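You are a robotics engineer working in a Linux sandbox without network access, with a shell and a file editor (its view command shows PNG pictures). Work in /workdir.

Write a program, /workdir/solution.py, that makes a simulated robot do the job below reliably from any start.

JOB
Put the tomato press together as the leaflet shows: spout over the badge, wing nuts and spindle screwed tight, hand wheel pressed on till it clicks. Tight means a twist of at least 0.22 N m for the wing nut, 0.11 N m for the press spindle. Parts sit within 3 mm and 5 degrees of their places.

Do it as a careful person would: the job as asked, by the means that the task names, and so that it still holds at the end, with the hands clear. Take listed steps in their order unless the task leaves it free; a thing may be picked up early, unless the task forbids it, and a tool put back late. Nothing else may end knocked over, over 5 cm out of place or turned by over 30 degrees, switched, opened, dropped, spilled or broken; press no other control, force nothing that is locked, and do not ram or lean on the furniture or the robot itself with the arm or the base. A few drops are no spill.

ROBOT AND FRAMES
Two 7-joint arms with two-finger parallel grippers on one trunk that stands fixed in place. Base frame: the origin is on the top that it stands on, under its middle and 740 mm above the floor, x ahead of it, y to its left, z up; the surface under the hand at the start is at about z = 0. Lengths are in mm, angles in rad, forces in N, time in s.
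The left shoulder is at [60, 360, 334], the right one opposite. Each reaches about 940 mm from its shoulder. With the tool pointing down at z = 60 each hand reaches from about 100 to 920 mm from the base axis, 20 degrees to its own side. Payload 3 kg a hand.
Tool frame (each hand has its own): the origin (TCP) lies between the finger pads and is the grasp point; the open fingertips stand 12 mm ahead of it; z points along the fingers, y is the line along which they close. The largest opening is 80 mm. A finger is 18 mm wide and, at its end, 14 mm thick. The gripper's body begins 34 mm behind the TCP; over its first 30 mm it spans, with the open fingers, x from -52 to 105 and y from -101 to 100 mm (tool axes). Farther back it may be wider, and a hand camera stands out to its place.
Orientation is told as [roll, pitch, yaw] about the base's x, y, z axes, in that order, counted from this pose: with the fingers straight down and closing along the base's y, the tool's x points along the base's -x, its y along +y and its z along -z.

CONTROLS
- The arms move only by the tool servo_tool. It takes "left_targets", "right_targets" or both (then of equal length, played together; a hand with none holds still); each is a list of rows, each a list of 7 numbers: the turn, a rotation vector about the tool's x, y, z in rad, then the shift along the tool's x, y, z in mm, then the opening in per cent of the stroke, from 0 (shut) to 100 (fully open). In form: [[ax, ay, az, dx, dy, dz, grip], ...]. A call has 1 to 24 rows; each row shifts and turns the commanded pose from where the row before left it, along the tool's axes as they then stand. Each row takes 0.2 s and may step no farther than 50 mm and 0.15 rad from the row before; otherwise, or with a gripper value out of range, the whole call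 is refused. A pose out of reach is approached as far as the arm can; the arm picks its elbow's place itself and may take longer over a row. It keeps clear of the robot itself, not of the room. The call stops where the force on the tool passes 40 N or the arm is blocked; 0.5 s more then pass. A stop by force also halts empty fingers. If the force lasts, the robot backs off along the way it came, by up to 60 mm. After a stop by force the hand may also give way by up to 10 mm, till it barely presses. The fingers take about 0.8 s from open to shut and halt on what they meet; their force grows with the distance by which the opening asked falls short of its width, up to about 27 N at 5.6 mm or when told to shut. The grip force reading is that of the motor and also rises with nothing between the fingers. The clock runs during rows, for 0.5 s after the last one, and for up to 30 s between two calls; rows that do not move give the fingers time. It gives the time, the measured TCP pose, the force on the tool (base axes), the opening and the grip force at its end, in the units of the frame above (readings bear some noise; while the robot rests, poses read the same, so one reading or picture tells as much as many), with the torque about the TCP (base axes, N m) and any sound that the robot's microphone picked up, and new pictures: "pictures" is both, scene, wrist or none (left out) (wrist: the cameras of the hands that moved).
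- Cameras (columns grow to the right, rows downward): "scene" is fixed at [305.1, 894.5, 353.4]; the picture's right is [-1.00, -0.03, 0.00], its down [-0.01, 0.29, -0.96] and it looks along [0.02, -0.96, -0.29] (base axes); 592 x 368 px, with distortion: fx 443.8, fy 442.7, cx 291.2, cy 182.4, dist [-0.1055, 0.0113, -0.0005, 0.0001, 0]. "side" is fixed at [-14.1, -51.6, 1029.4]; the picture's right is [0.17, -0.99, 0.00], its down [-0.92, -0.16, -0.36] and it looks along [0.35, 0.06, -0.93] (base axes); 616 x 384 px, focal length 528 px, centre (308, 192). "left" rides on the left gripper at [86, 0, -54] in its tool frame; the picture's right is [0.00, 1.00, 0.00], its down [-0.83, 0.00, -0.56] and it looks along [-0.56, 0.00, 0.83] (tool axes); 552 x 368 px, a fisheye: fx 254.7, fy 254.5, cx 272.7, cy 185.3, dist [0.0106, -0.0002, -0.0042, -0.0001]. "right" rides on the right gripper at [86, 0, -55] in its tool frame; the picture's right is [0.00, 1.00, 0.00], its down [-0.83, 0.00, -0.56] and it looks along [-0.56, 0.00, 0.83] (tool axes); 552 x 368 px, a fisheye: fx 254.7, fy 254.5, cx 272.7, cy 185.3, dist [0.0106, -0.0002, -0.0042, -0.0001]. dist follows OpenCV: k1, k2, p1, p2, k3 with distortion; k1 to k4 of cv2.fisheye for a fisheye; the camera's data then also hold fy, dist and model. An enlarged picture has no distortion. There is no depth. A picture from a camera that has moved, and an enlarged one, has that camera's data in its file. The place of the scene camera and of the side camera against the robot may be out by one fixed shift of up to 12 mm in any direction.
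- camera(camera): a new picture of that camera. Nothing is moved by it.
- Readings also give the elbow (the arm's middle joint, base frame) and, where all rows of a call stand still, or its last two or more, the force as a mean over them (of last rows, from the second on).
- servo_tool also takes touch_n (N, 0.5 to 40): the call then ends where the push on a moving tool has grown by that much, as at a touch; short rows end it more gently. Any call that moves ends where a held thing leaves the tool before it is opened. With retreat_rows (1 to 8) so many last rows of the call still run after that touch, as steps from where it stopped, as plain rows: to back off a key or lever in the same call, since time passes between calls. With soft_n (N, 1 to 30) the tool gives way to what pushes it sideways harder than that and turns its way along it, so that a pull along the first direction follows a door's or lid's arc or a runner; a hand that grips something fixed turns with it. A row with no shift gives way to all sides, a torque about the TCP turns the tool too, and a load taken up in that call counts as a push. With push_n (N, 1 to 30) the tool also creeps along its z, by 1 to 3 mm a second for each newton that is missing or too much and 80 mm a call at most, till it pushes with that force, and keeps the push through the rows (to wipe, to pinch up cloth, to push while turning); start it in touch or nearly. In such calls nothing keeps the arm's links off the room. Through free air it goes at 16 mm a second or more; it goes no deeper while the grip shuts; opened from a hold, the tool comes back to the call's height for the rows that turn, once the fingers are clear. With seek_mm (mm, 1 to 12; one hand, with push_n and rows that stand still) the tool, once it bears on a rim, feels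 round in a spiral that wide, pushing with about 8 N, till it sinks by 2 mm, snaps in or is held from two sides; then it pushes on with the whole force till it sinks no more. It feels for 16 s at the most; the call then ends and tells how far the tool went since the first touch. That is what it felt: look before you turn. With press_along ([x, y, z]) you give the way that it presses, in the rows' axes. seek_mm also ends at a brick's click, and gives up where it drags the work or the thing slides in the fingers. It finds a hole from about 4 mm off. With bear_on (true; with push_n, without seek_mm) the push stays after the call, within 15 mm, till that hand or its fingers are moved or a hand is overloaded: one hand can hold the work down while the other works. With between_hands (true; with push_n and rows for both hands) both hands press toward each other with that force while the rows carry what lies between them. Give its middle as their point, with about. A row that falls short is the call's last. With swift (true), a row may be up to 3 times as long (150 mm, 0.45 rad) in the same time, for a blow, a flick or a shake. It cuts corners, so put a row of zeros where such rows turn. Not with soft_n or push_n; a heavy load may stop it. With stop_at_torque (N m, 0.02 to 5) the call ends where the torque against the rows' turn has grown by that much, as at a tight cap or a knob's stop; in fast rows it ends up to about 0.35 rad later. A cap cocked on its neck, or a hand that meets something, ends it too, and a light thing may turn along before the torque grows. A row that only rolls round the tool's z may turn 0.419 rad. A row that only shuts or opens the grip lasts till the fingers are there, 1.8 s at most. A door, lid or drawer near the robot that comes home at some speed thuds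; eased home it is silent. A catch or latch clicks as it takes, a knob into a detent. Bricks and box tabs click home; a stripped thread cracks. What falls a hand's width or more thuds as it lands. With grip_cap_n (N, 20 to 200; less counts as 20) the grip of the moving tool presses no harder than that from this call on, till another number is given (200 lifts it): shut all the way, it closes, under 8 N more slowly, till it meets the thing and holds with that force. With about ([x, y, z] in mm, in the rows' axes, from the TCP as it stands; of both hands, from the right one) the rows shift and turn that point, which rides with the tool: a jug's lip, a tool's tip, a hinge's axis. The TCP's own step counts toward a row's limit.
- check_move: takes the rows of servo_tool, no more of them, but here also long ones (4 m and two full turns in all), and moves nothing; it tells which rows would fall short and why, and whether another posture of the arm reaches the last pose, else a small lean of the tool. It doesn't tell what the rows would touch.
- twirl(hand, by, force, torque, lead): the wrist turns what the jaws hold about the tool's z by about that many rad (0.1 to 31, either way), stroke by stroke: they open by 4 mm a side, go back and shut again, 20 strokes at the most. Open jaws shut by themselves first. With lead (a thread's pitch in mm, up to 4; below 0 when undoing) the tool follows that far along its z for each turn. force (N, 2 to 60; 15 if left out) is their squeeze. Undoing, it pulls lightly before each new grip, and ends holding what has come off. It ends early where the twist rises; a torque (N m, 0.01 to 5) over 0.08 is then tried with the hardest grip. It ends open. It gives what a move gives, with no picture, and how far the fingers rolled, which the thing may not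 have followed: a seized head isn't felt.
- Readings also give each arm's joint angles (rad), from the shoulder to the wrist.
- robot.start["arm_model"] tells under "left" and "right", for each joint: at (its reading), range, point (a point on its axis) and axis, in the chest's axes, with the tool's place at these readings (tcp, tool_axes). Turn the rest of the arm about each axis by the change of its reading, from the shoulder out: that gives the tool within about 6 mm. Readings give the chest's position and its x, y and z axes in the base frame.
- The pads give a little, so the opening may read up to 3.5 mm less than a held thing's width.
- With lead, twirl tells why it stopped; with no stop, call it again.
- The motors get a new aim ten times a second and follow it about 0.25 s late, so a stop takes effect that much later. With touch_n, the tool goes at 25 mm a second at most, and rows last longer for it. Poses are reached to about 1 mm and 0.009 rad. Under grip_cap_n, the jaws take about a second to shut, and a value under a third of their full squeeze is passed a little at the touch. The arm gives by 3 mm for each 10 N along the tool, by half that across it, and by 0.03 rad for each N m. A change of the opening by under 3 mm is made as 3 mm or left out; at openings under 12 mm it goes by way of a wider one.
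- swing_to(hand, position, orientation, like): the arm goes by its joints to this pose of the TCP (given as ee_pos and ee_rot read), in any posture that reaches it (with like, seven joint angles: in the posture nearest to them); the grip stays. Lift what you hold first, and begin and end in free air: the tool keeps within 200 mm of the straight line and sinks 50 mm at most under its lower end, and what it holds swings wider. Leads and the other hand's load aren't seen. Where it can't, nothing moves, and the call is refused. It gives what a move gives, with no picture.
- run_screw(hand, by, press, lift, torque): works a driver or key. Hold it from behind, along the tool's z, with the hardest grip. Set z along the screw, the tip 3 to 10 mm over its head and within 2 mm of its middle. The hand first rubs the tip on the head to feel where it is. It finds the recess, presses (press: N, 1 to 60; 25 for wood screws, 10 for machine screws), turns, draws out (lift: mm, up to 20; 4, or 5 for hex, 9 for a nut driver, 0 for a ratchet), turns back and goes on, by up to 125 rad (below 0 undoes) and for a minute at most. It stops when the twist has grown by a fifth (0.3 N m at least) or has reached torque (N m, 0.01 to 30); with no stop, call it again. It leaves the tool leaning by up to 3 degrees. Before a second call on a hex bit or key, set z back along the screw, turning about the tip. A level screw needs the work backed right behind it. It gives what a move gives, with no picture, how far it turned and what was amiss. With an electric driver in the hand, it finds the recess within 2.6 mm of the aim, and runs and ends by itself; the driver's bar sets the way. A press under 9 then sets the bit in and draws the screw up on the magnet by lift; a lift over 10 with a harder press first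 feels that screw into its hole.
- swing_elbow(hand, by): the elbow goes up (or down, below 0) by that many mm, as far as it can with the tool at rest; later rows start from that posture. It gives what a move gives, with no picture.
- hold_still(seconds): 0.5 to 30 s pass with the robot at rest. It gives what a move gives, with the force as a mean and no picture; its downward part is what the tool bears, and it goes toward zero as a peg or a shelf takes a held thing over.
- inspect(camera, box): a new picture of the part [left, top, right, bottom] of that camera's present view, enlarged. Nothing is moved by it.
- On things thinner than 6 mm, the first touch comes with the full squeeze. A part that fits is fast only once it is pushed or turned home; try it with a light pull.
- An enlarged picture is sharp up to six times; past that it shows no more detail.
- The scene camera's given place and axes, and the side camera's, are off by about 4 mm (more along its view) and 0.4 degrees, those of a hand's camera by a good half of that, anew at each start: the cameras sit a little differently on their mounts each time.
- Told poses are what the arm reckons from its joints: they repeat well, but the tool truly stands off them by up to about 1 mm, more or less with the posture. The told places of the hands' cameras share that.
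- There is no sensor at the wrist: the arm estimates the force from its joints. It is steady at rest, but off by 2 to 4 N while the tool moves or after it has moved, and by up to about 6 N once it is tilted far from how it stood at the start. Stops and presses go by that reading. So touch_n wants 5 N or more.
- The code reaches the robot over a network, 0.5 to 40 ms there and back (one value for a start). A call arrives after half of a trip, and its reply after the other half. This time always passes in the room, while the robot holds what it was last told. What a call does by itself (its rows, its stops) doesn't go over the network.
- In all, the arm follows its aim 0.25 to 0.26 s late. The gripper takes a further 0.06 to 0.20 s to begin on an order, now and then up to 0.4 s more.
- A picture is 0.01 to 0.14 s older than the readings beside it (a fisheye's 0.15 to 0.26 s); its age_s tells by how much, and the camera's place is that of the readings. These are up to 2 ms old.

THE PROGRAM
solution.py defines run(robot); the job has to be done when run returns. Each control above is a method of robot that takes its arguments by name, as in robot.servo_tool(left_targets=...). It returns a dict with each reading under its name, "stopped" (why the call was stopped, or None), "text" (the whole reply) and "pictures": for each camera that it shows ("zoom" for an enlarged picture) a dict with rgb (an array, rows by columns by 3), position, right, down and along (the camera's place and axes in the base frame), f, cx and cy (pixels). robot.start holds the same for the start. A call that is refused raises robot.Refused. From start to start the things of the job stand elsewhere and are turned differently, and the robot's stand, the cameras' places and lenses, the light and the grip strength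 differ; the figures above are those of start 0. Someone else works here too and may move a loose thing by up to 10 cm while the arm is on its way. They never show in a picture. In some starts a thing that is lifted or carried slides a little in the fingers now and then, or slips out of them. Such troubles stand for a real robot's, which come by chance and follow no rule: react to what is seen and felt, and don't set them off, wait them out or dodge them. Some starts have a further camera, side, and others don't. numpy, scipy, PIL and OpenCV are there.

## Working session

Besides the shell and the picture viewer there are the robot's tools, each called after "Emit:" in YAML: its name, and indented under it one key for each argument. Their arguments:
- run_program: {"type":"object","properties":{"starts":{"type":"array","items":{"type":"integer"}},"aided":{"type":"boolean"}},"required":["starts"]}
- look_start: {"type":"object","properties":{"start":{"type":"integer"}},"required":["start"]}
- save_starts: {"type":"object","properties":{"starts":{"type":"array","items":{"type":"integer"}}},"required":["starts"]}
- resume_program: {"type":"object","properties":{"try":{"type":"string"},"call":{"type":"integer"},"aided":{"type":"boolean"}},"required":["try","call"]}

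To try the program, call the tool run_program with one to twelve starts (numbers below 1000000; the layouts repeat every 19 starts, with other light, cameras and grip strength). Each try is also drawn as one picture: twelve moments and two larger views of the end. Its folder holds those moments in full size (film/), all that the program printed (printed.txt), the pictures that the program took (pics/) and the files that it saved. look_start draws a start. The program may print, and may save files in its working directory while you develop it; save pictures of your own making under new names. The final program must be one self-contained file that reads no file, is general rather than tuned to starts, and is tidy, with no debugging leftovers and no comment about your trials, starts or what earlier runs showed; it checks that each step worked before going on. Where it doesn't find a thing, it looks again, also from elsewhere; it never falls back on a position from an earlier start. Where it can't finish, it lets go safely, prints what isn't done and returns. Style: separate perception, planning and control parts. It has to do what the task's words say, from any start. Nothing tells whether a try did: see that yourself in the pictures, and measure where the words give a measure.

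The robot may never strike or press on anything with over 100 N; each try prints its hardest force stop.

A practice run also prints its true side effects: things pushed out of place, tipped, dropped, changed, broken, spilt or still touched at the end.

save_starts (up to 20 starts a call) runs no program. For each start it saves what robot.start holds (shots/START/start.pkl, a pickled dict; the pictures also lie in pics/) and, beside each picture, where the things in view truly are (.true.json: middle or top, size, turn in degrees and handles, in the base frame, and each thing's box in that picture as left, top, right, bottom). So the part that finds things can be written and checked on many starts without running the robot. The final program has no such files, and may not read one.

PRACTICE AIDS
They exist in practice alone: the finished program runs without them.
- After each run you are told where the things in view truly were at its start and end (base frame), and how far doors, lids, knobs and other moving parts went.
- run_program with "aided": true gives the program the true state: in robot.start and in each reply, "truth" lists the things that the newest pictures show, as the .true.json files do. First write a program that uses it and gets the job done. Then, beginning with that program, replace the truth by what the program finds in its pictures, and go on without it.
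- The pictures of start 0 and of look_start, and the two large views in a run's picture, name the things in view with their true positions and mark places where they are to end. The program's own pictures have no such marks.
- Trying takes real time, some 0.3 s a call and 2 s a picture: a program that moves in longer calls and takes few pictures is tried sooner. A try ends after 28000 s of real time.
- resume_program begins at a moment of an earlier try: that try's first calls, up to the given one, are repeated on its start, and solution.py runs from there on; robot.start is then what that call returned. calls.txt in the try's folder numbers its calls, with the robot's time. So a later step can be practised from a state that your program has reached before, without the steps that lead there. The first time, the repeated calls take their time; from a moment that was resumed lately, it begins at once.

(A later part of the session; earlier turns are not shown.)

```bash
cd /workdir && cat src/b_parts.py src/c_robot.py
```

```text
# ======================================================================================
# The parts of the press. Each has its origin at the middle of its underside, z up.
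# ======================================================================================

COLUMN_X = 82.0
WING = [(6.5, 3), (14, 4.7), (20.6, 12), (20.3, 17.5), (18, 20.5), (13, 20.4), (6.5, 10.5)]

SHAPES = {
    "base": Shape(
        box(-99, 99, -67, 67, 1, 17), box(-36, 36, -70, -67, 3, 15),
        *[Round(4, 17, 155.5, frame=shift(x)) for x in (-COLUMN_X, COLUMN_X)],
        *[Round(5.2, 17, 22, frame=shift(x, y)) for x in (-46.7, 46.7) for y in (-46.7, 46.7)]),
    "basin": Shape(
        Round(60, 0, 26, bore=57.5), Round(57.5, 0, 4), Round(5, 4, 13.5),
        Round(5, 59, 84, frame=shift(z=9) @ rot_x(math.pi / 2))),
    "disc": Shape(Round(43.5, 0, 7), Round(11.8, 7, 22, bore=5.8)),
    "drum": Shape(Round(48, 0, 66, bore=45)),
    "plate": Shape(Round(43.5, 0, 6), Round(11.8, 6, 56), Round(4, 56, 63.5)),
    "button": Shape(Round(12, 0, 13.3)),
    "sleeve": Shape(Round(10, 0, 110, bore=4.7)),
    "crossbar": Shape(box(-100, 100, -16, 16, 0, 16), Round(13.5, 16, 24, bore=7.5),
                      *[Round(4.8, 15.9, 16.1, frame=shift(x)) for x in (-COLUMN_X, COLUMN_X)]),
    "washer": Shape(Round(11, 0, 3, bore=4.8)),
    "nut": Shape(Round(8, 0, 11, bore=4.3),
                 *[Prism(WING, -2, 2, rot_z(a) @ rot_x(math.pi / 2)) for a in (0, math.pi)]),
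    "spindle": Shape(Round(6.2, 0, 32), Round(12, 32, 56), Round(5, 56, 65)),
    "wheel": Shape(Round(12, 0, 15), Round(28, 15, 26)),
    "leaflet": Shape(Prism([(-97, 0), (97, 0), (97, 268), (48, 268)], -210, 210, rot_x(math.pi / 2))),
}


class Body:
    """A part at a pose."""

    def __init__(self, kind, pose):
        self.kind, self.shape, self.pose = kind, SHAPES[kind], pose

    @property
    def middle(self):
        return apply(self.pose, self.shape.middle)

    def surface(self, step):
        return apply(self.pose, self.shape.surface(step))


# ======================================================================================
# Robot model: arm kinematics and the space that arm and hand take up
# ======================================================================================

SIDES = ("left", "right")
TOOL_DOWN = np.diag([-1.0, 1.0, -1.0, 1.0])
FULL_GAP = 80.0
FINGER_TIP = 12.0
CAMERA_MOUNT = shift(86.0, 0.0, -54.0) @ rot_y(-0.5986) @ rot_z(math.pi / 2)

HAND = Shape(
    profile_xz([(-21, -34), (-32, -100), (32, -100), (21, -34)], 104),
    box(-36, 36, -104, 104, -150, -100),
    box(-52, -25, -25, 25, -98, -56),
    Round(47, -150, -100),
    box(-16, 16, -16, 16, -30, 1, CAMERA_MOUNT),
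    profile_xz([(28, -104), (90, -76), (84, -64), (28, -88)], 7),
)
FINGER = Shape(
    box(-9, 9, 0, 14, -8, FINGER_TIP),
    Prism([(2, -8), (15, -34), (27, -34), (14, -8)], -10.5, 10.5,
          np.array([[0.0, 0, 1, 0], [1, 0, 0, 0], [0, 1, 0, 0], [0, 0, 0, 1]])),
)


def finger_frames(gap):
    return [shift(y=gap / 2), rot_z(math.pi) @ shift(y=gap / 2)]


def pose_from_reading(position, angles):
    pose = shift(*position)
    pose[:3, :3] = Rotation.from_euler("xyz", angles).as_matrix()
    return pose @ TOOL_DOWN


def angles_of(pose):
    return Rotation.from_matrix((pose @ TOOL_DOWN)[:3, :3]).as_euler("xyz")


class Kinematics:
    """One seven-joint arm. Joint vectors are in the convention of the readings."""

    LINKS = [(0, 0, 0), (0, 0, -1), (0, 316, 1), (82.5, 0, 1), (-82.5, 384, -1), (0, 0, 1), (88, 0, 1)]
    TOOL_LENGTH = 207.0
    BALL_RADIUS = 62.0
    # Balls that cover the links: (frame, x, y, z); frame 7 is the tool's.
    BALLS = np.array([
        (1, 0, 0, -65), (1, 0, 0, 65), (1, 0, -80, 0), (1, 0, -160, 0),
        (2, 0, 0, -80), (2, 40, 25, -35), (3, 0, 0, -52), (3, 0, 0, 52), (3, -45, 45, 25),
        (4, 0, 0, -270), (4, 0, 15, -200), (4, 0, 50, -130), (4, 0, 62, -60), (4, 0, 68, 0),
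        (5, 0, 0, 0), (5, 88, 18, 0), (7, 0, 0, -150),
    ], float)
    HAND_BALLS = np.array([(0, y, z) for y in (-72, -25, 25, 72) for z in (-66, -115)]
                          + [(85, 0, -70), (0, -28, -12), (0, 28, -12)], float)
    HAND_BALL_RADIUS = 38.0

    def __init__(self, side, start):
        model = start["arm_model"][side]
        self.side = side
        self.shoulder = np.array(model["point"][0]) + start["chest position"]
        self.limits = np.array(model["range"])
        mirror = -1.0 if side == "left" else 1.0
        self.signs = np.array([mirror, 1, mirror, -1, mirror, -1, mirror])
        self.offsets = np.array([0, 0, 0, 0, 0, math.pi, mirror * math.pi / 4])
        self.owners = self.BALLS[:, 0].astype(int)
        self.centres = self.BALLS[:, 1:].copy()
        self.centres[np.isin(self.owners, (2, 4)), 1] *= mirror
        self.centres[self.owners == 3, 2] *= mirror
        self.flange = shift(z=self.TOOL_LENGTH) @ rot_z(math.pi - mirror * math.pi / 4)

    def frames(self, joints):
        """The seven joint frames and the tool's, for n joint vectors: n x 8 x 4 x 4."""
        angles = np.atleast_2d(joints) * self.signs + self.offsets
        frame, frames = shift(*self.shoulder), []
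        for (a, d, quarter), angle in zip(self.LINKS, angles.T):
            spin = np.tile(np.eye(4), (len(angle), 1, 1))
            spin[:, 0, 0] = spin[:, 1, 1] = np.cos(angle)
            spin[:, 1, 0], spin[:, 0, 1] = np.sin(angle), -np.sin(angle)
            frame = frame @ (shift(x=a) @ rot_x(quarter * math.pi / 2) @ shift(z=d)) @ spin
            frames.append(frame)
        return np.stack(frames + [frame @ self.flange], 1)

    def tool(self, joints):
        return self.frames(joints)[0, 7]

    def balls(self, frames):
        """Centres of the arm's balls and of the hand's."""
        owner = frames[:, self.owners]
        arm = np.einsum("nkij,kj->nki", owner[..., :3, :3], self.centres) + owner[..., :3, 3]
        hand = self.HAND_BALLS @ frames[:, 7, :3, :3].transpose(0, 2, 1) + frames[:, 7, None, :3, 3]
        return arm, hand

    def slack(self, joints):
        """How far the joint nearest to its limit is from it."""
        return np.minimum(joints - self.limits[:, 0], self.limits[:, 1] - joints).min(-1)

    def postures(self, poses, samples=81):
        """All postures for the tool poses, sampled over the last joint: (pose index, joints)."""
        wrist_frames = np.asarray(poses) @ inverse(self.flange)
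        index = np.repeat(np.arange(len(wrist_frames)), samples)
        q7 = np.tile(np.linspace(-2.8, 2.8, samples), len(wrist_frames))
        frame = wrist_frames[index]
        x6 = frame[:, :3, 0] * np.cos(q7)[:, None] - frame[:, :3, 1] * np.sin(q7)[:, None]
        y6 = -frame[:, :3, 2]
        span = frame[:, :3, 3] - 88 * x6 - self.shoulder
        a, b = 316 * 384 - 82.5 ** 2, -82.5 * 700
        with np.errstate(invalid="ignore"):
            cosine = ((span ** 2).sum(1) - 2 * 82.5 ** 2 - 316 ** 2 - 384 ** 2) / 2 / math.hypot(a, b)
            q4 = math.atan2(b, a) - np.arccos(cosine)
            c4, s4 = np.cos(q4)[:, None], np.sin(q4)[:, None]
            across, along = 82.5 * c4 + 316 * s4 - 82.5, 316 * c4 - 82.5 * s4 + 384
            u, v = (span * x6).sum(1), (span * y6).sum(1)
            spread = np.arccos(along[:, 0] / np.hypot(u, v))
        found = []
        for branch in (-1, 1):
            q6 = (np.arctan2(u, v) + branch * spread) % (2 * math.pi)
            c6, s6 = np.cos(q6)[:, None], np.sin(q6)[:, None]
            z5, x5 = s6 * x6 + c6 * y6, c6 * x6 - s6 * y6
            x4 = (span - along * z5) / across
            q5 = np.arctan2((x4 * np.cross(x6, y6)).sum(1), (x4 * x5).sum(1))
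            x3, z3 = c4 * x4 - s4 * z5, s4 * x4 + c4 * z5
            for lean in (-1, 1):
                q2 = lean * np.arccos(np.clip(z3[:, 2], -1, 1))
                q1 = np.arctan2(lean * z3[:, 1], lean * z3[:, 0])
                c1, s1 = np.cos(q1), np.sin(q1)
                q3 = np.arctan2(x3[:, 1] * c1 - x3[:, 0] * s1,
                                (x3[:, 0] * c1 + x3[:, 1] * s1) * np.cos(q2) - x3[:, 2] * np.sin(q2))
                found.append(np.stack([q1, q2, q3, q4, q5, q6, q7], 1))
        joints = (np.concatenate(found) - self.offsets) * self.signs
        valid = self.slack(joints) > 0.03
        return np.tile(index, 4)[valid], joints[valid]

    def follow(self, joints, pose):
        """The posture for the pose that is reached from the given one with least motion."""
        joints = np.array(joints, float)
        for _ in range(12):
            frames = self.frames(joints)[0]
            tool = frames[7]
            error = np.r_[(pose[:3, 3] - tool[:3, 3]) / 300, rotation_vector(pose @ inverse(tool))]
            if np.abs(error).max() < 3e-4:
                return joints
            axes = frames[:7, :3, 2] * self.signs[:, None]
            jacobian = np.c_[np.cross(axes, tool[:3, 3] - frames[:7, :3, 3]) / 300, axes].T
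            joints += jacobian.T @ np.linalg.solve(jacobian @ jacobian.T + 1e-4 * np.eye(6), error)
        return None
```

```bash
cd /workdir && cat src/d_vision.py src/e_planning.py src/f_control.py
```

```text
# ======================================================================================
# Perception I: pictures, and fitting a part's edges to them
# ======================================================================================

def camera_pose(picture):
    axes = np.column_stack([picture["right"], picture["down"], picture["along"]])
    pose = shift(*picture["position"])
    pose[:3, :3] = Rotation.from_matrix(axes).as_matrix()
    return pose


def look_up(image, pixels):
    """Bilinear samples of an image; zero outside it."""
    flat = pixels.reshape(-1, 2).astype(np.float32)
    padded = np.pad(flat, ((0, -len(flat) % 512 + 512), (0, 0))).reshape(-1, 512, 2)
    values = cv2.remap(image, padded, None, cv2.INTER_LINEAR)
    return values.reshape(-1, *image.shape[2:])[:len(flat)].reshape(*pixels.shape[:-1], *image.shape[2:])


class View:
    """A picture without distortion, with its camera and the things known to block its sight."""

    def __init__(self, rgb, pose, focal, centre, blockers=()):
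        self.rgb, self.pose, self.focal, self.centre = rgb, pose, focal, np.array(centre, float)
        self.blockers = list(blockers)
        self.size = np.array(rgb.shape[1::-1])
        self.smooth = cv2.GaussianBlur(rgb.astype(np.float32), (0, 0), 1.0)
        gx, gy = (cv2.Sobel(self.smooth, cv2.CV_32F, *order, scale=1 / 8) for order in ((1, 0), (0, 1)))
        tensor = np.stack([(gx * gx).mean(2), (gx * gy).mean(2), (gy * gy).mean(2)], -1)
        grain = np.percentile(np.sqrt(tensor[::3, ::3, 0] + tensor[::3, ::3, 2]), 40)
        brightness = cv2.GaussianBlur(self.smooth.mean(2), (0, 0), 4.0)
        self.tensor = tensor / ((0.012 * brightness + 1.5 * grain + 0.05) ** 2)[..., None]

    @property
    def eye(self):
        return self.pose[:3, 3]

    def project(self, points):
        local = (points - self.eye) @ self.pose[:3, :3]
        return local[..., :2] / np.maximum(local[..., 2:], 1.0) * self.focal + self.centre

    def rays(self, pixels):
        flat = (np.asarray(pixels, float) - self.centre) / self.focal
        return unit(np.concatenate([flat, np.ones_like(flat[..., :1])], -1) @ self.pose[:3, :3].T)

    def shows(self, points, border=3):
        pixels = self.project(points)
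        return ((pixels > border) & (pixels < self.size - 1 - border)).all(-1)

    def pixel_size(self, point):
        return np.linalg.norm(point - self.eye) / self.focal

    def edge_strength(self, pixels, direction):
        """0 to 1: how clearly an edge runs through each pixel in the given direction."""
        xx, xy, yy = np.moveaxis(look_up(self.tensor, pixels), -1, 0)
        c, s = direction[..., 0], direction[..., 1]
        along = np.maximum(xx * c * c + 2 * xy * c * s + yy * s * s, 0)
        excess = np.maximum(np.sqrt(np.maximum(xx + yy - along, 0)) - 1.5 * np.sqrt(along), 0)
        return excess / (excess + 1.0)


def hidden_by(shape, pose, points, eye):
    """Which points the shape at this pose hides from the eye."""
    to_local = inverse(pose)
    points, eye = apply(to_local, points), apply(to_local, eye)
    directions = unit(eye - points)
    with np.errstate(divide="ignore", invalid="ignore"):
        bounds = (np.stack([shape.low - 0.5, shape.high + 0.5])[:, None] - points) / directions
    first = np.maximum(bounds.min(0).max(1), 0.8)
    last = np.minimum(bounds.max(0).min(1), np.linalg.norm(eye - points, axis=1))
    hidden = last > first
    if hidden.any():
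        count = int(np.clip((last - first)[hidden].max() / 1.5, 6, 70))
        depths = first[hidden, None] + (last - first)[hidden, None] * np.linspace(0, 1, count) ** 1.4
        samples = points[hidden, None] + depths[..., None] * directions[hidden, None]
        hidden[hidden] = shape.contains(samples, 0.15).any(1)
    return hidden


def visible_edges(shape, pose, view, others=(), step=None):
    """Points and tangents, in the shape's frame, of the edges that the view should show."""
    step = step or float(np.clip(shape.reach / 16, 1.2, 6.0))
    points, tangents = shape.edges(apply(inverse(pose), view.eye), step)
    world = apply(pose, points)
    seen = view.shows(world)
    seen &= np.abs((unit(world - view.eye) * (tangents @ pose[:3, :3].T)).sum(1)) < 0.95
    for blocker, place in [(shape, pose), *view.blockers, *others]:
        seen[seen] = ~hidden_by(blocker, place, world[seen], view.eye)
    return points[seen], tangents[seen]


def match_edges(view, points, tangents, spread):
    """For each edge point: the normal across the line of sight, how far off the picture's edge
    lies along it (mm), and how sure that is."""
    normals = unit(np.cross(tangents, points - view.eye))
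    pixel = view.pixel_size(points.mean(0))
    spread = max(spread, 1.2 * pixel)
    step = max(0.7 * pixel, spread / 8)
    offsets = np.arange(-int(2.5 * spread / step) - 1, int(2.5 * spread / step) + 2) * step
    direction = unit(view.project(points + 0.2 * tangents) - view.project(points))
    profile = view.edge_strength(view.project(points[:, None] + offsets[:, None] * normals[:, None]),
                                 direction[:, None])
    before, here, after = profile[:, :-2], profile[:, 1:-1], profile[:, 2:]
    peak = offsets[1:-1] + step * np.clip((after - before) / np.maximum(4 * here - 2 * before - 2 * after, 1e-6), -0.5, 0.5)
    weight = ((here > before) & (here >= after)) * here ** 3 * np.exp(-0.5 * (peak / spread) ** 2)
    total = weight.sum(1)
    return normals, (weight * peak).sum(1) / (total + 1e-9), total / (total + 0.08)


def edge_equations(view, pose, edges, spread, pivot):
    """Normal equations for a small turn about the pivot and a shift that align the edges."""
    if len(edges[0]) < 4:
        return np.zeros((6, 6)), np.zeros(6)
    points = apply(pose, edges[0])
    normals, offsets, weights = match_edges(view, points, edges[1] @ pose[:3, :3].T, spread)
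    rows = np.c_[np.cross(points - pivot, normals), normals]
    weights = weights / (0.3 * spread + view.pixel_size(pivot)) ** 2 / 4
    return (rows.T * weights) @ rows, (rows.T * weights) @ offsets


def nudged(pose, twist, pivot):
    return shift(*(pivot + twist[3:])) @ turn(twist[:3]) @ shift(*-pivot) @ pose


FREE = (0.5, 0.5, 0.5, 30.0, 30.0, 30.0)
LEVEL = (1e-4, 1e-4, 0.5, 30.0, 30.0, 30.0)


def fit_pose(shape, pose, views, spreads=(3.0, 1.5, 0.7, 0.35), doubt=FREE, others=()):
    """The pose near the given one at which the shape's edges lie on those of the pictures.
    doubt: how far the pose may be off, as turns about and shifts along the base axes."""
    prior, total = np.diag(1 / np.square(doubt)), np.zeros(6)
    for spread in spreads:
        edges = [visible_edges(shape, pose, view, others) for view in views]
        for _ in range(5):
            pivot = apply(pose, shape.middle)
            matrix, vector = prior.copy(), -prior @ total
            for view, seen in zip(views, edges):
                a, b = edge_equations(view, pose, seen, spread, pivot)
                matrix, vector = matrix + a, vector + b
            twist = 1.3 * np.linalg.solve(matrix, vector)
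            pose, total = nudged(pose, twist, pivot), total + twist
            if np.linalg.norm(twist[3:]) + shape.reach * np.linalg.norm(twist[:3]) < 0.04 * spread:
                break
    return pose


def edge_support(shape, pose, views, others=(), tolerance=0.5):
    """0 to 1: the share of the shape's visible edges that the pictures confirm."""
    values = []
    for view in views:
        points, tangents = visible_edges(shape, pose, view, others)
        if len(points) >= 4:
            values.append(match_edges(view, apply(pose, points), tangents @ pose[:3, :3].T, tolerance)[2])
    return float(np.concatenate(values).mean()) if values else 0.0


# ======================================================================================
# Planning: free space, postures and paths
# ======================================================================================

MAST = Shape(Round(60, 0, 80), box(-40, 90, -26, 26, 0, 125), Round(30, 0, 900, frame=shift(-45)))
SHELF_DEPTH, SHELF_UNDERSIDE = 260.0, 725.0
PEDESTAL_RADIUS = 76.0
TRAVEL_MARGIN = 16.0


class HeightMap:
    """The height of everything that stands on the table, seen from above."""

    CORNER, SIZE, CELL = np.array([-150.0, -750.0]), np.array([960.0, 1620.0]), 1.5
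    BLOCK = 8

    def __init__(self, bodies):
        self.heights = np.zeros((self.SIZE / self.CELL).astype(int), np.float32)
        for points in [MAST.surface(4.0)] + [b.surface(4.0 if b.shape.reach > 200 else 1.4) for b in bodies]:
            np.maximum.at(self.heights, self.cells(points, self.CELL, self.heights), points[:, 2])
        self._grown = {}

    def cells(self, points, size, grid):
        index = ((points[..., :2] - self.CORNER) / size).astype(np.int32)
        return np.clip(index[..., 0], 0, grid.shape[0] - 1), np.clip(index[..., 1], 0, grid.shape[1] - 1)

    def height(self, points, margin):
        """The greatest height within the margin around each point."""
        if margin not in self._grown:
            width = 2 * int(round(margin / self.CELL)) + 1
            disc = cv2.getStructuringElement(cv2.MORPH_ELLIPSE, (width, width))
            self._grown[margin] = cv2.dilate(self.heights, disc)
        return self._grown[margin][self.cells(points, self.CELL, self.heights)]

    def ball_height(self, centres, radius):
        """The lowest height that a ball's centre may have at each place."""
        size = self.CELL * self.BLOCK
        if ("ball", radius) not in self._grown:
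            rows, columns = self.heights.shape
            coarse = self.heights.reshape(rows // self.BLOCK, self.BLOCK, -1, self.BLOCK).max((1, 3))
            n = int(radius / size) + 1
            padded, grown = np.pad(coarse, n), np.zeros_like(coarse)
            for i, j in itertools.product(range(-n, n + 1), repeat=2):
                gap = max(0.0, math.hypot(i, j) - 0.7) * size
                if gap < radius:
                    window = padded[n + i:n + i + len(coarse), n + j:n + j + coarse.shape[1]]
                    grown = np.maximum(grown, window + math.sqrt(radius ** 2 - gap ** 2))
            self._grown["ball", radius] = grown
        grown = self._grown["ball", radius]
        return grown[self.cells(centres, size, grown)]


def transform_all(poses, points):
    return points.astype(np.float32) @ poses[:, :3, :3].transpose(0, 2, 1).astype(np.float32) \
        + poses[:, None, :3, 3].astype(np.float32)


def nearest(first, second):
    """For each of n sets of points, the least distance to another set (or to its own n-th set)."""
    second = second[None] if second.ndim == 2 else second
    return np.sqrt(((first[:, :, None] - second[:, None]) ** 2).sum(-1).min((1, 2)))


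def finger_points(gap, step):
    return np.concatenate([apply(frame, FINGER.surface(step)) for frame in finger_frames(gap)])


class FreeSpace:
    """What one arm may do while the other arm and all things stand still."""

    def __init__(self, heights, walls, arm, other_arm, other_joints):
        self.heights, self.arm = heights, arm
        self.front_wall, self.side_wall = walls
        self.pedestals = np.array([arm.shoulder[:2], other_arm.shoulder[:2]])
        balls, hand = other_arm.balls(other_arm.frames(other_joints))
        self.other = np.concatenate([balls[0], hand[0]])

    def _points_free(self, points, margin, rise):
        above = points[..., 2] > self.heights.height(points, margin) + rise
        inside = (points[..., 0] < self.front_wall - 25) & (points[..., 1] > self.side_wall + 25)
        return (above & inside).all(1)

    def hand_free(self, poses, gap, margin):
        """Whether the hand fits at each pose; the fingers may come nearer to things than its body."""
        poses = np.asarray(poses)
        free = self._points_free(transform_all(poses, finger_points(gap, 3.0)), margin, 0.4)
        for step in (18.0, 7.0):
            body = transform_all(poses[free], HAND.surface(step))
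            free[free] = self._points_free(body, margin + 4.0, margin + 1.0)
        return free

    def arm_free(self, joints, margin=12.0):
        frames = self.arm.frames(joints)
        balls, hand = self.arm.balls(frames)
        big, small = self.arm.BALL_RADIUS, self.arm.HAND_BALL_RADIUS
        outer = balls[:, 2:-1]
        free = (outer[..., 2] > self.heights.ball_height(outer, big + margin)).all(1)
        free &= (balls[..., 0] < self.front_wall - big - 2 * margin).all(1)
        free &= (balls[:, 2:, 1] > self.side_wall + big + 2 * margin).all(1)
        from_shelf = np.hypot(np.maximum(0, self.front_wall - SHELF_DEPTH - balls[..., 0]),
                              np.maximum(0, SHELF_UNDERSIDE - balls[..., 2]))
        free &= (from_shelf > big + margin).all(1)
        free &= nearest(balls[:, 2:], self.other) > 2 * big + 2 * margin
        free &= nearest(hand, self.other) > big + small + 2 * margin
        free &= nearest(balls[:, -6:], balls[:, :3]) > 2 * big - 5
        free &= nearest(hand, balls[:, :10]) > big + small + 14
        for points, radius in ((balls[:, 9:], big - 10), (hand, small)):
            off_axis = np.linalg.norm(points[:, :, None, :2] - self.pedestals, axis=-1).min(-1)
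            free &= ((off_axis > PEDESTAL_RADIUS + radius) | (points[..., 2] > 400 + radius)).all(1)
        return free & (self.arm.slack(np.atleast_2d(joints)) > 0.02)

    def travel_free(self, joints, points):
        """Whether the arm, and the given points of hand and load, are well clear of everything."""
        joints = np.atleast_2d(joints)
        free = self.arm_free(joints)
        tools = self.arm.frames(joints[free])[:, 7]
        free[free] = self._points_free(transform_all(tools, points), TRAVEL_MARGIN + 6, TRAVEL_MARGIN)
        return free

    def strain(self, joints):
        """A measure of how awkward postures are."""
        frames = self.arm.frames(joints)
        axes = frames[:, :7, :3, 2]
        jacobian = np.concatenate([np.cross(axes, frames[:, 7:, :3, 3] - frames[:, :7, :3, 3]) / 400, axes], 2)
        agility = np.linalg.svd(jacobian, compute_uv=False)[:, -1]
        near_limit = np.maximum(0, 0.4 - np.minimum(joints - self.arm.limits[:, 0], self.arm.limits[:, 1] - joints))
        return (12 * (near_limit ** 2).sum(1) + 12 * np.maximum(0, 0.22 - agility)
                + np.maximum(0, 600 - frames[:, 3, 2, 3]) / 150
                + 0.25 * (joints[:, [0, 2]] ** 2).sum(1) + 0.08 * joints[:, 4] ** 2)

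    def best_postures(self, poses, near=None):
        """For each pose the best free posture and its cost; the cost is infinite where there is none."""
        best, cost = np.zeros((len(poses), 7)), np.full(len(poses), np.inf)
        if len(poses):
            index, joints = self.arm.postures(poses)
            keep = (np.abs(joints[:, [0, 2, 4]]) < 2.2).all(1)
            keep[keep] = self.arm_free(joints[keep])
            index, joints = index[keep], joints[keep]
            costs = self.strain(joints)
            if near is not None:
                costs += 0.15 * np.linalg.norm(joints - near, axis=1)
            order = np.argsort(-costs)
            best[index[order]], cost[index[order]] = joints[order], costs[order]
        return best, cost

    def glide(self, joints, goal):
        """The posture after a straight move of the tool, or None if the arm is not free all the way."""
        start = self.arm.tool(joints)
        length = np.linalg.norm(goal[:3, 3] - start[:3, 3]) + 150 * np.linalg.norm(rotation_vector(inverse(start) @ goal))
        passed = [joints]
        for share in spaced(0.0, 1.0, 30 / max(length, 1.0))[1:]:
            passed.append(self.arm.follow(passed[-1], blend(start, goal, share)))
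            if passed[-1] is None or np.abs(passed[-1] - passed[-2]).max() > 0.5:
                return None
        return passed[-1] if self.arm_free(np.array(passed[1:]), 8.0).all() else None

    def _line_free(self, start, end, points):
        steps = int(np.abs((end - start) * [1, 1, 1, 1, 0.6, 0.6, 0.3]).sum() / 0.04) + 2
        line = np.linspace(start, end, steps + 1)[1:-1]
        return self.travel_free(line[::5], points).all() and self.travel_free(line, points).all()

    def path(self, start, goal, points):
        """Joint waypoints from start to goal (two random trees, then cut short), or None."""
        if self._line_free(start, goal, points):
            return [goal]
        random = np.random.default_rng(0)
        trees = [[[start]], [[goal]]]
        for attempt in range(500):
            spread = min(0.25 + attempt / 120, 1.3)
            target = start + random.uniform() * (goal - start) + random.normal(0, spread, 7)
            if not self.travel_free(target, points)[0]:
                continue
            reached = []
            for tree in trees:
                for branch in sorted(tree, key=lambda b: np.linalg.norm(b[-1] - target) + 0.3 * len(b))[:2]:
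                    if self._line_free(branch[-1], target, points):
                        reached.append(branch + [target])
                        tree.append(reached[-1])
                        break
            if len(reached) == 2:
                return self._shorten(reached[0] + reached[1][-2::-1], points, random)[1:]
        return None

    def _shorten(self, path, points, random):
        for _ in range(25):
            k = int(random.integers(1, len(path) - 1))
            if self._line_free(path[k - 1], path[k + 1], points):
                path = path[:k] + path[k + 1:]
                if len(path) == 2:
                    break
                continue
            share = random.uniform(0.2, 0.8)
            between = path[k - 1] + share * (path[k + 1] - path[k - 1])
            nearer = path[k] + random.uniform(0.1, 0.5, 7) * (between - path[k])
            if self._line_free(path[k - 1], nearer, points) and self._line_free(nearer, path[k + 1], points):
                path[k] = nearer
        return path


# ======================================================================================
# Control: one arm's motions, grip and camera
# ======================================================================================

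class Trouble(Exception):
    """A step that did not go as planned."""


class Arm:
    """Drives one arm and keeps track of its state."""

    ROW_SHIFT, ROW_TURN, ROW_ROLL, ROWS = 40.0, 0.14, 0.4, 24

    def __init__(self, robot, side):
        self.robot, self.side = robot, side
        self.model = Kinematics(side, robot.start)
        self.read(robot.start)
        self.opening = self.gap

    def read(self, reply):
        def value(name):
            return np.array(reply[f"{self.side}_{name}"], float)

        self.reply = reply
        self.pose = pose_from_reading(value("ee_pos"), value("ee_rot"))
        self.joints, self.gap = value("joint angles"), float(value("finger_gap"))
        self.force, self.torque = value("ft_force"), value("torque")
        return reply

    def rows(self, rows, **options):
        """Play rows of (turn, shift) in the tool's axes with the present opening."""
        grip = float(np.clip(self.opening / FULL_GAP * 100, 0, 100))
        targets = [[*map(float, row), grip] for row in rows]
        return self.read(self.robot.servo_tool(**{self.side + "_targets": targets}, pictures="none", **options))

    def move(self, goal, step=ROW_SHIFT, **options):
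        """A straight move of the tool. Returns why it was stopped, or None."""
        change = inverse(self.pose) @ goal
        spin = rotation_vector(change)
        count = int(max(np.linalg.norm(change[:3, 3]) / step, np.linalg.norm(spin) / self.ROW_TURN)) + 1
        rows = [[*spin / count, *turn(-spin * k / count)[:3, :3] @ change[:3, 3] / count] for k in range(count)]
        for first in range(0, count, self.ROWS):
            if self.rows(rows[first:first + self.ROWS], **options)["stopped"]:
                return self.reply["stopped"]
        return None

    def swing(self, joints):
        """Go to a posture along the straight line in joint space, in short hops."""
        start = self.joints
        hops = int((np.abs(joints - start) / [0.7, 0.7, 0.9, 0.7, 1.2, 1.2, 2.9]).max()) + 1
        for waypoint in np.linspace(start, joints, hops + 1)[1:]:
            pose = self.model.tool(waypoint)
            try:
                self.read(self.robot.swing_to(hand=self.side, position=pose[:3, 3].tolist(),
                                              orientation=angles_of(pose).tolist(), like=waypoint.tolist()))
            except self.robot.Refused as refusal:
                raise Trouble(f"the {self.side} arm cannot swing there: {refusal}") from None
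            if self.reply["stopped"]:
                raise Trouble(f"the {self.side} arm was stopped: {self.reply['stopped']}")

    def set_opening(self, opening, **options):
        self.opening = opening
        self.rows([[0.0] * 6], **options)

    def rest(self, seconds=0.5):
        self.read(self.robot.hold_still(seconds=seconds))
```

```bash
cd /workdir && cat dev/aid.py dev/vis.py dev/x4.py dev/fake.py dev/util.py build.py mont.py
```

```text
import pickle,time
NAMES={'press base':'base','juice basin':'basin','draining disc':'disc','pierced drum':'drum','pressing plate':'plate','thrust button':'button','press crossbar':'crossbar','column sleeve':'sleeve','washer':'washer','wing nut':'nut','press spindle':'spindle','hand wheel':'wheel','press leaflet':'leaflet'}
def truth_bodies(things):
    out=[]
    for t in things:
        k=NAMES.get(t['name'])
        if not k: continue
        yaw=math.radians(t['yaw']+(90 if k=='leaflet' else 0))
        R=rot_z(yaw)@rot_x(math.radians(t['tilt']))
        mid=SHAPES[k].middle
        out.append(Body(k,shift(*t['centre'])@R@shift(*-mid)))
    return out
class Rig:
    def __init__(s,robot,bodies=None,walls=None):
        s.robot=robot;s.arms={k:Arm(robot,k) for k in SIDES}
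        s.bodies=truth_bodies(robot.start['truth']) if bodies is None else bodies
        sl=max((b.middle for b in s.bodies if b.kind=='sleeve'),key=lambda p:p[1])
        s.walls=walls or (740+sl[0]-360,-635+sl[1]+150)
        if robot.start['t']<0.1:
            for a in s.arms.values(): a.move(placed(a.pose,[430,a.pose[1,3],370]))
    def space(s,a,skip=()):
        o=s.arms['left' if a.side=='right' else 'right']
        return FreeSpace(HeightMap([b for b in s.bodies if b not in skip]),s.walls,a.model,o.model,o.joints)
    def goj(s,a,q,sp=None,extra=None):
        sp=sp or s.space(a)
        pts=np.concatenate([HAND.surface(12.0),finger_points(a.gap,8.0)]+([extra] if extra is not None else []))
        path=sp.path(a.joints,q,pts)
        if path is None: raise Trouble('no path')
        for w in path:
            t=a.reply['t'];d=np.abs(w-a.joints).max();a.swing(w)
            if np.abs(a.joints-w).max()>0.05: print('swing',len(path),round(d,2),'dt',round(a.reply['t']-t,1),'err',(a.joints-w).round(2))
    def go(s,a,poses,extra=None,skip=()):
        sp=s.space(a,skip);poses=np.array(poses).reshape(-1,4,4)
        Q,c=sp.best_postures(poses,a.joints)
        pts=np.concatenate([HAND.surface(12.0),finger_points(a.gap,8.0)]+([extra] if extra is not None else []))
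        ok=np.isfinite(c);ok[ok]=sp.travel_free(Q[ok],pts);c[~ok]=np.inf
        if not ok.any(): return None
        k=int(np.argmin(c));s.goj(a,Q[k],sp,extra);return k
    def park(s,a):
        s.goj(a,np.array([0.0,-0.75,0,2.35,0,1.54,0]) if a.side=='right' else np.array([-0.6,-0.75,0,2.35,0,1.54,0]))
    def shot(s,a,P,dist,yaw,tilt,rad):
        cam=shift(*P)@rot_z(yaw)@rot_y(-tilt)@rot_y(math.pi)@rot_z(math.pi/2)@shift(z=-dist)
        for k in (1,1.2,1.4,1.7):
            try:
                if s.go(a,[cam@shift(z=dist*(1-k))@rot_z(r)@inverse(CAMERA_MOUNT) for r in (0,.5,-.5,1,-1)]) is not None: break
            except Trouble as e: print(e)
        else: return
        dist*=k
        a.rest()
        h=min(180,rad*254.7/dist)
        return s.robot.inspect(camera=a.side,box=[int(273-h),int(185-h),int(273+h),int(185+h)])
import glob,sys,json,pickle,time
sys.path.insert(0,'/workdir/dev');sys.path.insert(0,'/workdir')
import util,mont
exec(''.join(open(f).read() for f in sorted(glob.glob('/workdir/src/*.py'))+['/workdir/dev/aid.py']))
np.set_printoptions(suppress=True,linewidth=200,precision=3)
def view_of(f,fix=np.eye(4)):
    c=util.load(f);return View(c['rgb'],camera_pose(c)@fix,c['f'],(c['cx']-.5,c['cy']-.5))
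def draw(v,items,scale=1.,gain=None,crop=None):
    im=v.rgb[:,:,::-1].astype(np.float32);g=gain or 200/np.percentile(im,97)
    im=cv2.resize(np.clip(255*(im*g/255)**0.75,0,255).astype(np.uint8),None,fx=scale,fy=scale,interpolation=cv2.INTER_CUBIC)
    allu=[]
    for sh,pose in items:
        p,t=visible_edges(sh,pose,v)
        U=(v.project(apply(pose,p))+.5)*scale-.5;allu.append(U)
        for u in U: cv2.circle(im,(int(round(u[0]*16)),int(round(u[1]*16))),14,(0,255,0),-1,cv2.LINE_AA,4)
    if crop and len(allu[0]):
        lo=np.maximum(allu[0].min(0)-crop,0).astype(int);hi=(allu[0].max(0)+crop).astype(int);im=im[lo[1]:hi[1],lo[0]:hi[0]]
    return im
def bundle(items,fix,spreads=(4,3,2,1.5,1,0.7,.5,.35,.35)):
    """items: [shape,pose,[views],doubt]; views carry .told"""
    for sp in spreads:
        for it in range(4):
            n=len(items);A=np.zeros((6*n+6,)*2);b=np.zeros(6*n+6)
            for k,(sh,pose,views,doubt) in enumerate(items):
                piv=apply(pose,sh.middle);s=slice(6*k,6*k+6);A[s,s]+=np.diag(1/np.square(doubt))
                for v in views:
                    v.pose=v.told@fix
                    a,c=edge_equations(v,pose,visible_edges(sh,pose,v),sp,piv)
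                    R=v.pose[:3,:3];d=piv-v.eye;D=np.array([[0,-d[2],d[1]],[d[2],0,-d[0]],[-d[1],d[0],0]])
                    M=np.zeros((6,6*n+6));M[:,s]=np.eye(6);M[:3,-6:-3]=-R;M[3:,-6:-3]=D@R;M[3:,-3:]=-R
                    A+=M.T@a@M;b+=M.T@c
            A[-6:,-6:]+=np.diag([1e4]*3+[.1]*3)
            x=np.linalg.solve(A,b)
            for k,i in enumerate(items): i[1]=nudged(i[1],x[6*k:6*k+6],apply(i[1],i[0].middle))
            fix=fix@shift(*x[-3:])@turn(x[-6:-3])
    for i in items:
        for v in i[2]: v.pose=v.told@fix
    return fix
def profile(pose,views,rmax,zmin,zmax,s):
    rs=np.arange(0,rmax,s);zs=np.arange(zmax,zmin,-s);a=circle_of(72);out=[]
    P=np.stack(np.broadcast_arrays(rs[None,:,None]*np.cos(a),rs[None,:,None]*np.sin(a),zs[:,None,None]),-1);T=np.c_[-np.sin(a),np.cos(a),0*a]
    W=apply(pose,P);acc=0
    for v in views:
        u=v.project(W);d=unit(v.project(W+.2*T@pose[:3,:3].T)-u);acc=acc+(v.edge_strength(u,d)**2).mean(-1)
    im=cv2.cvtColor((np.clip(acc/acc.max(),0,1)**1.5*255).astype(np.uint8),cv2.COLOR_GRAY2BGR)
    from scipy.ndimage import maximum_filter
    pk=np.argwhere((acc==maximum_filter(acc,int(1.2/s)*2+1))&(acc>.4*acc.max()))
    return im,[(round(float(rs[j]),1),round(float(zs[i]),1),round(float(acc[i,j]/len(views)),2)) for i,j in pk]
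def plane(v,frame,x0,x1,y0,y1,s,grid=5):
    xs=np.arange(x0,x1,s);ys=np.arange(y1,y0,-s);P=np.stack(np.broadcast_arrays(xs[None],ys[:,None],0.),-1)
    im=look_up(v.rgb,v.project(apply(frame,P)))[:,:,::-1].astype(np.float32);im=np.clip(255*(im/np.percentile(im,98))**.7,0,255).astype(np.uint8).copy()
    for x in np.arange(np.ceil(x0/grid)*grid,x1,grid):
        k=int(round((x-x0)/s));im[::4,k:k+1]=(255,255,0);cv2.putText(im,'%g'%x,(k+1,10),0,.33,(255,0,0))
    for y in np.arange(np.ceil(y0/grid)*grid,y1,grid):
        k=int(round((y1-y)/s));im[k:k+1,::4]=(255,255,0);cv2.putText(im,'%g'%y,(0,k-1),0,.33,(255,0,0))
    return im
def run(robot):
    g=Rig(robot);L,R=g.arms['left'],g.arms['right']
    base=[b for b in g.bodies if b.kind=='base'][0]
    g.park(R)
    for A in (L,R):
        for yaw,tilt in ((0,.5),(1.3,.5),(-1.3,.5),(2.6,.4),(-2.6,.4),(0,.1)):
            g.shot(A,base.pose[:3,3]+[0,0,60],380,yaw,tilt,150)
        g.go(A,[shift(420,330 if A is L else -330,330)@rot_y(-0.4)@TOOL_DOWN])
        for gap in (76,48,20):
            A.set_opening(gap);A.rest();print(A.gap)
            for sgn in (-1,1):
                p=apply(inverse(CAMERA_MOUNT),[0,sgn*(gap/2+8),-3]);th=math.atan2(math.hypot(p[0],p[1]),p[2]);u=np.array([273,185])+254.7*th*unit(p[:2])
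                robot.inspect(camera=A.side,box=[int(u[0]-50),int(u[1]-50),int(u[0]+50),int(u[1]+50)])
        A.set_opening(80);g.park(A)
import pickle,json,glob
class Fake:
    class Refused(Exception): pass
    def __init__(s,n):
        s.start=pickle.load(open(f'shots/{n}/start.pkl','rb'))
        s.start['truth']=max((json.load(open(f))['things'] for f in glob.glob(f'shots/{n}/pics/*.true.json')),key=len)
        s.K={k:Kinematics(k,s.start) for k in SIDES};s.q={k:np.array(s.start[k+'_joint angles']) for k in SIDES};s.gap={k:80. for k in SIDES};s.n=0;s.log=[]
    def rep(s):
        s.n+=1;r={'stopped':None,'text':'','t':s.n}
        for k in SIDES:
            T=s.K[k].tool(s.q[k]);r.update({k+'_ee_pos':T[:3,3],k+'_ee_rot':angles_of(T),k+'_joint angles':s.q[k],k+'_finger_gap':s.gap[k],k+'_ft_force':[0,0,0],k+'_torque':[0,0,0]})
        return r
    def swing_to(s,hand,position,orientation,like):
        s.log.append((s.n+1,hand,s.q[hand],np.array(like)));s.q[hand]=np.array(like);return s.rep()
    def hold_still(s,**k): return s.rep()
    camera=inspect=hold_still
import json,cv2,numpy as np,glob
def load(f):
    c=json.load(open(f[:-4]+'.json'))
    for k in ('position','right','down','along','dist'):
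        if k in c:c[k]=np.array(c[k],float)
    c['rgb']=cv2.imread(f)[:,:,::-1].copy();return c
def proj(c,P):
    P=np.asarray(P,float);d=P-c['position'];X=np.stack([d@c['right'],d@c['down'],d@c['along']],-1)
    fy=c.get('fy',c['f'])
    if c.get('model')=='fisheye':
        r=np.hypot(X[...,0],X[...,1]);t=np.arctan2(r,X[...,2]);k=c['dist']
        td=t*(1+k[0]*t**2+k[1]*t**4+k[2]*t**6+k[3]*t**8);x=X[...,:2]*(td/np.maximum(r,1e-9))[...,None]
    else:
        x=X[...,:2]/np.maximum(X[...,2:],1e-3)
        if c.get('model')=='radial':
            k=c['dist'];r2=(x**2).sum(-1,keepdims=True);x=x*(1+k[0]*r2+k[1]*r2**2)
    return x*[c['f'],fy]+[c['cx'],c['cy']]
def ortho(c,z,x0,x1,y0,y1,s,grid=100):
    xs=np.arange(x1,x0,-s);ys=np.arange(y1,y0,-s)
    P=np.stack(np.broadcast_arrays(xs[:,None],ys[None],z*1.0),-1)
    u=proj(c,P).astype(np.float32)
    im=cv2.remap(c['rgb'][:,:,::-1],u[...,0]-.5,u[...,1]-.5,cv2.INTER_LINEAR).copy()
    if grid:
        for x in np.arange(np.ceil(x0/grid)*grid,x1,grid):
            v=int((x1-x)/s);im[v:v+1,::3]=(0,255,0);cv2.putText(im,'%g'%x,(0,v),0,.35,(0,255,255))
        for y in np.arange(np.ceil(y0/grid)*grid,y1,grid):
            v=int((y1-y)/s);im[::3,v:v+1]=(0,255,0);cv2.putText(im,'%g'%y,(v,24),0,.35,(0,255,255))
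    return im
def ray(c,u):
    x=(np.array(u,float)+0.5-[c['cx'],c['cy']])/[c['f'],c.get('fy',c['f'])]
    if c.get('model')=='fisheye':
        td=np.hypot(*x);t=td;k=c['dist']
        for _ in range(9): t=td/(1+k[0]*t**2+k[1]*t**4+k[2]*t**6+k[3]*t**8)
        d=np.r_[x/td*np.sin(t),np.cos(t)]
    else:
        if c.get('model')=='radial':
            x0=x.copy();k=c['dist']
            for _ in range(9): r2=x@x;x=x0/(1+k[0]*r2+k[1]*r2*r2)
        d=np.r_[x,1]
    d=d[0]*c['right']+d[1]*c['down']+d[2]*c['along'];return d/np.linalg.norm(d)
def hit(c,u,axis,v):
    d=ray(c,u);return c['position']+d*(v-c['position'][axis])/d[axis]
def tri(*obs):
    A=np.zeros((3,3));b=np.zeros(3)
    for c,u in obs:
        d=ray(c,u);M=np.eye(3)-np.outer(d,d);A+=M;b+=M@c['position']
    return np.linalg.solve(A,b)
import sys,glob
"""build.py [extra files]: concatenates src/*.py (without the task, if an extra file is given) into solution.py"""
extra=sys.argv[1:]
files=sorted(glob.glob('src/*.py'))
open('solution.py','w').write(''.join(open(f).read() for f in files+extra))
import sys,cv2,numpy as np
def mont(files,cols,out,scale=1.0):
    ims=[cv2.imread(f) if isinstance(f,str) else f for f in files]
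    ims=[cv2.resize(i,None,fx=scale,fy=scale,interpolation=cv2.INTER_AREA if scale<1 else cv2.INTER_CUBIC) for i in ims]
    h=max(i.shape[0] for i in ims);w=max(i.shape[1] for i in ims)
    rows=(len(ims)+cols-1)//cols
    M=np.zeros((rows*h,cols*w,3),np.uint8)
    for k,i in enumerate(ims):
        M[k//cols*h:k//cols*h+i.shape[0],k%cols*w:k%cols*w+i.shape[1]]=i
        if isinstance(files[k],str): cv2.putText(M,files[k][-30:],(k%cols*w+3,k//cols*h+12),0,0.4,(0,255,255),1)
    cv2.imwrite(out,M)
if __name__=='__main__':
    mont(sys.argv[4:],int(sys.argv[2]),sys.argv[1],float(sys.argv[3]))
```

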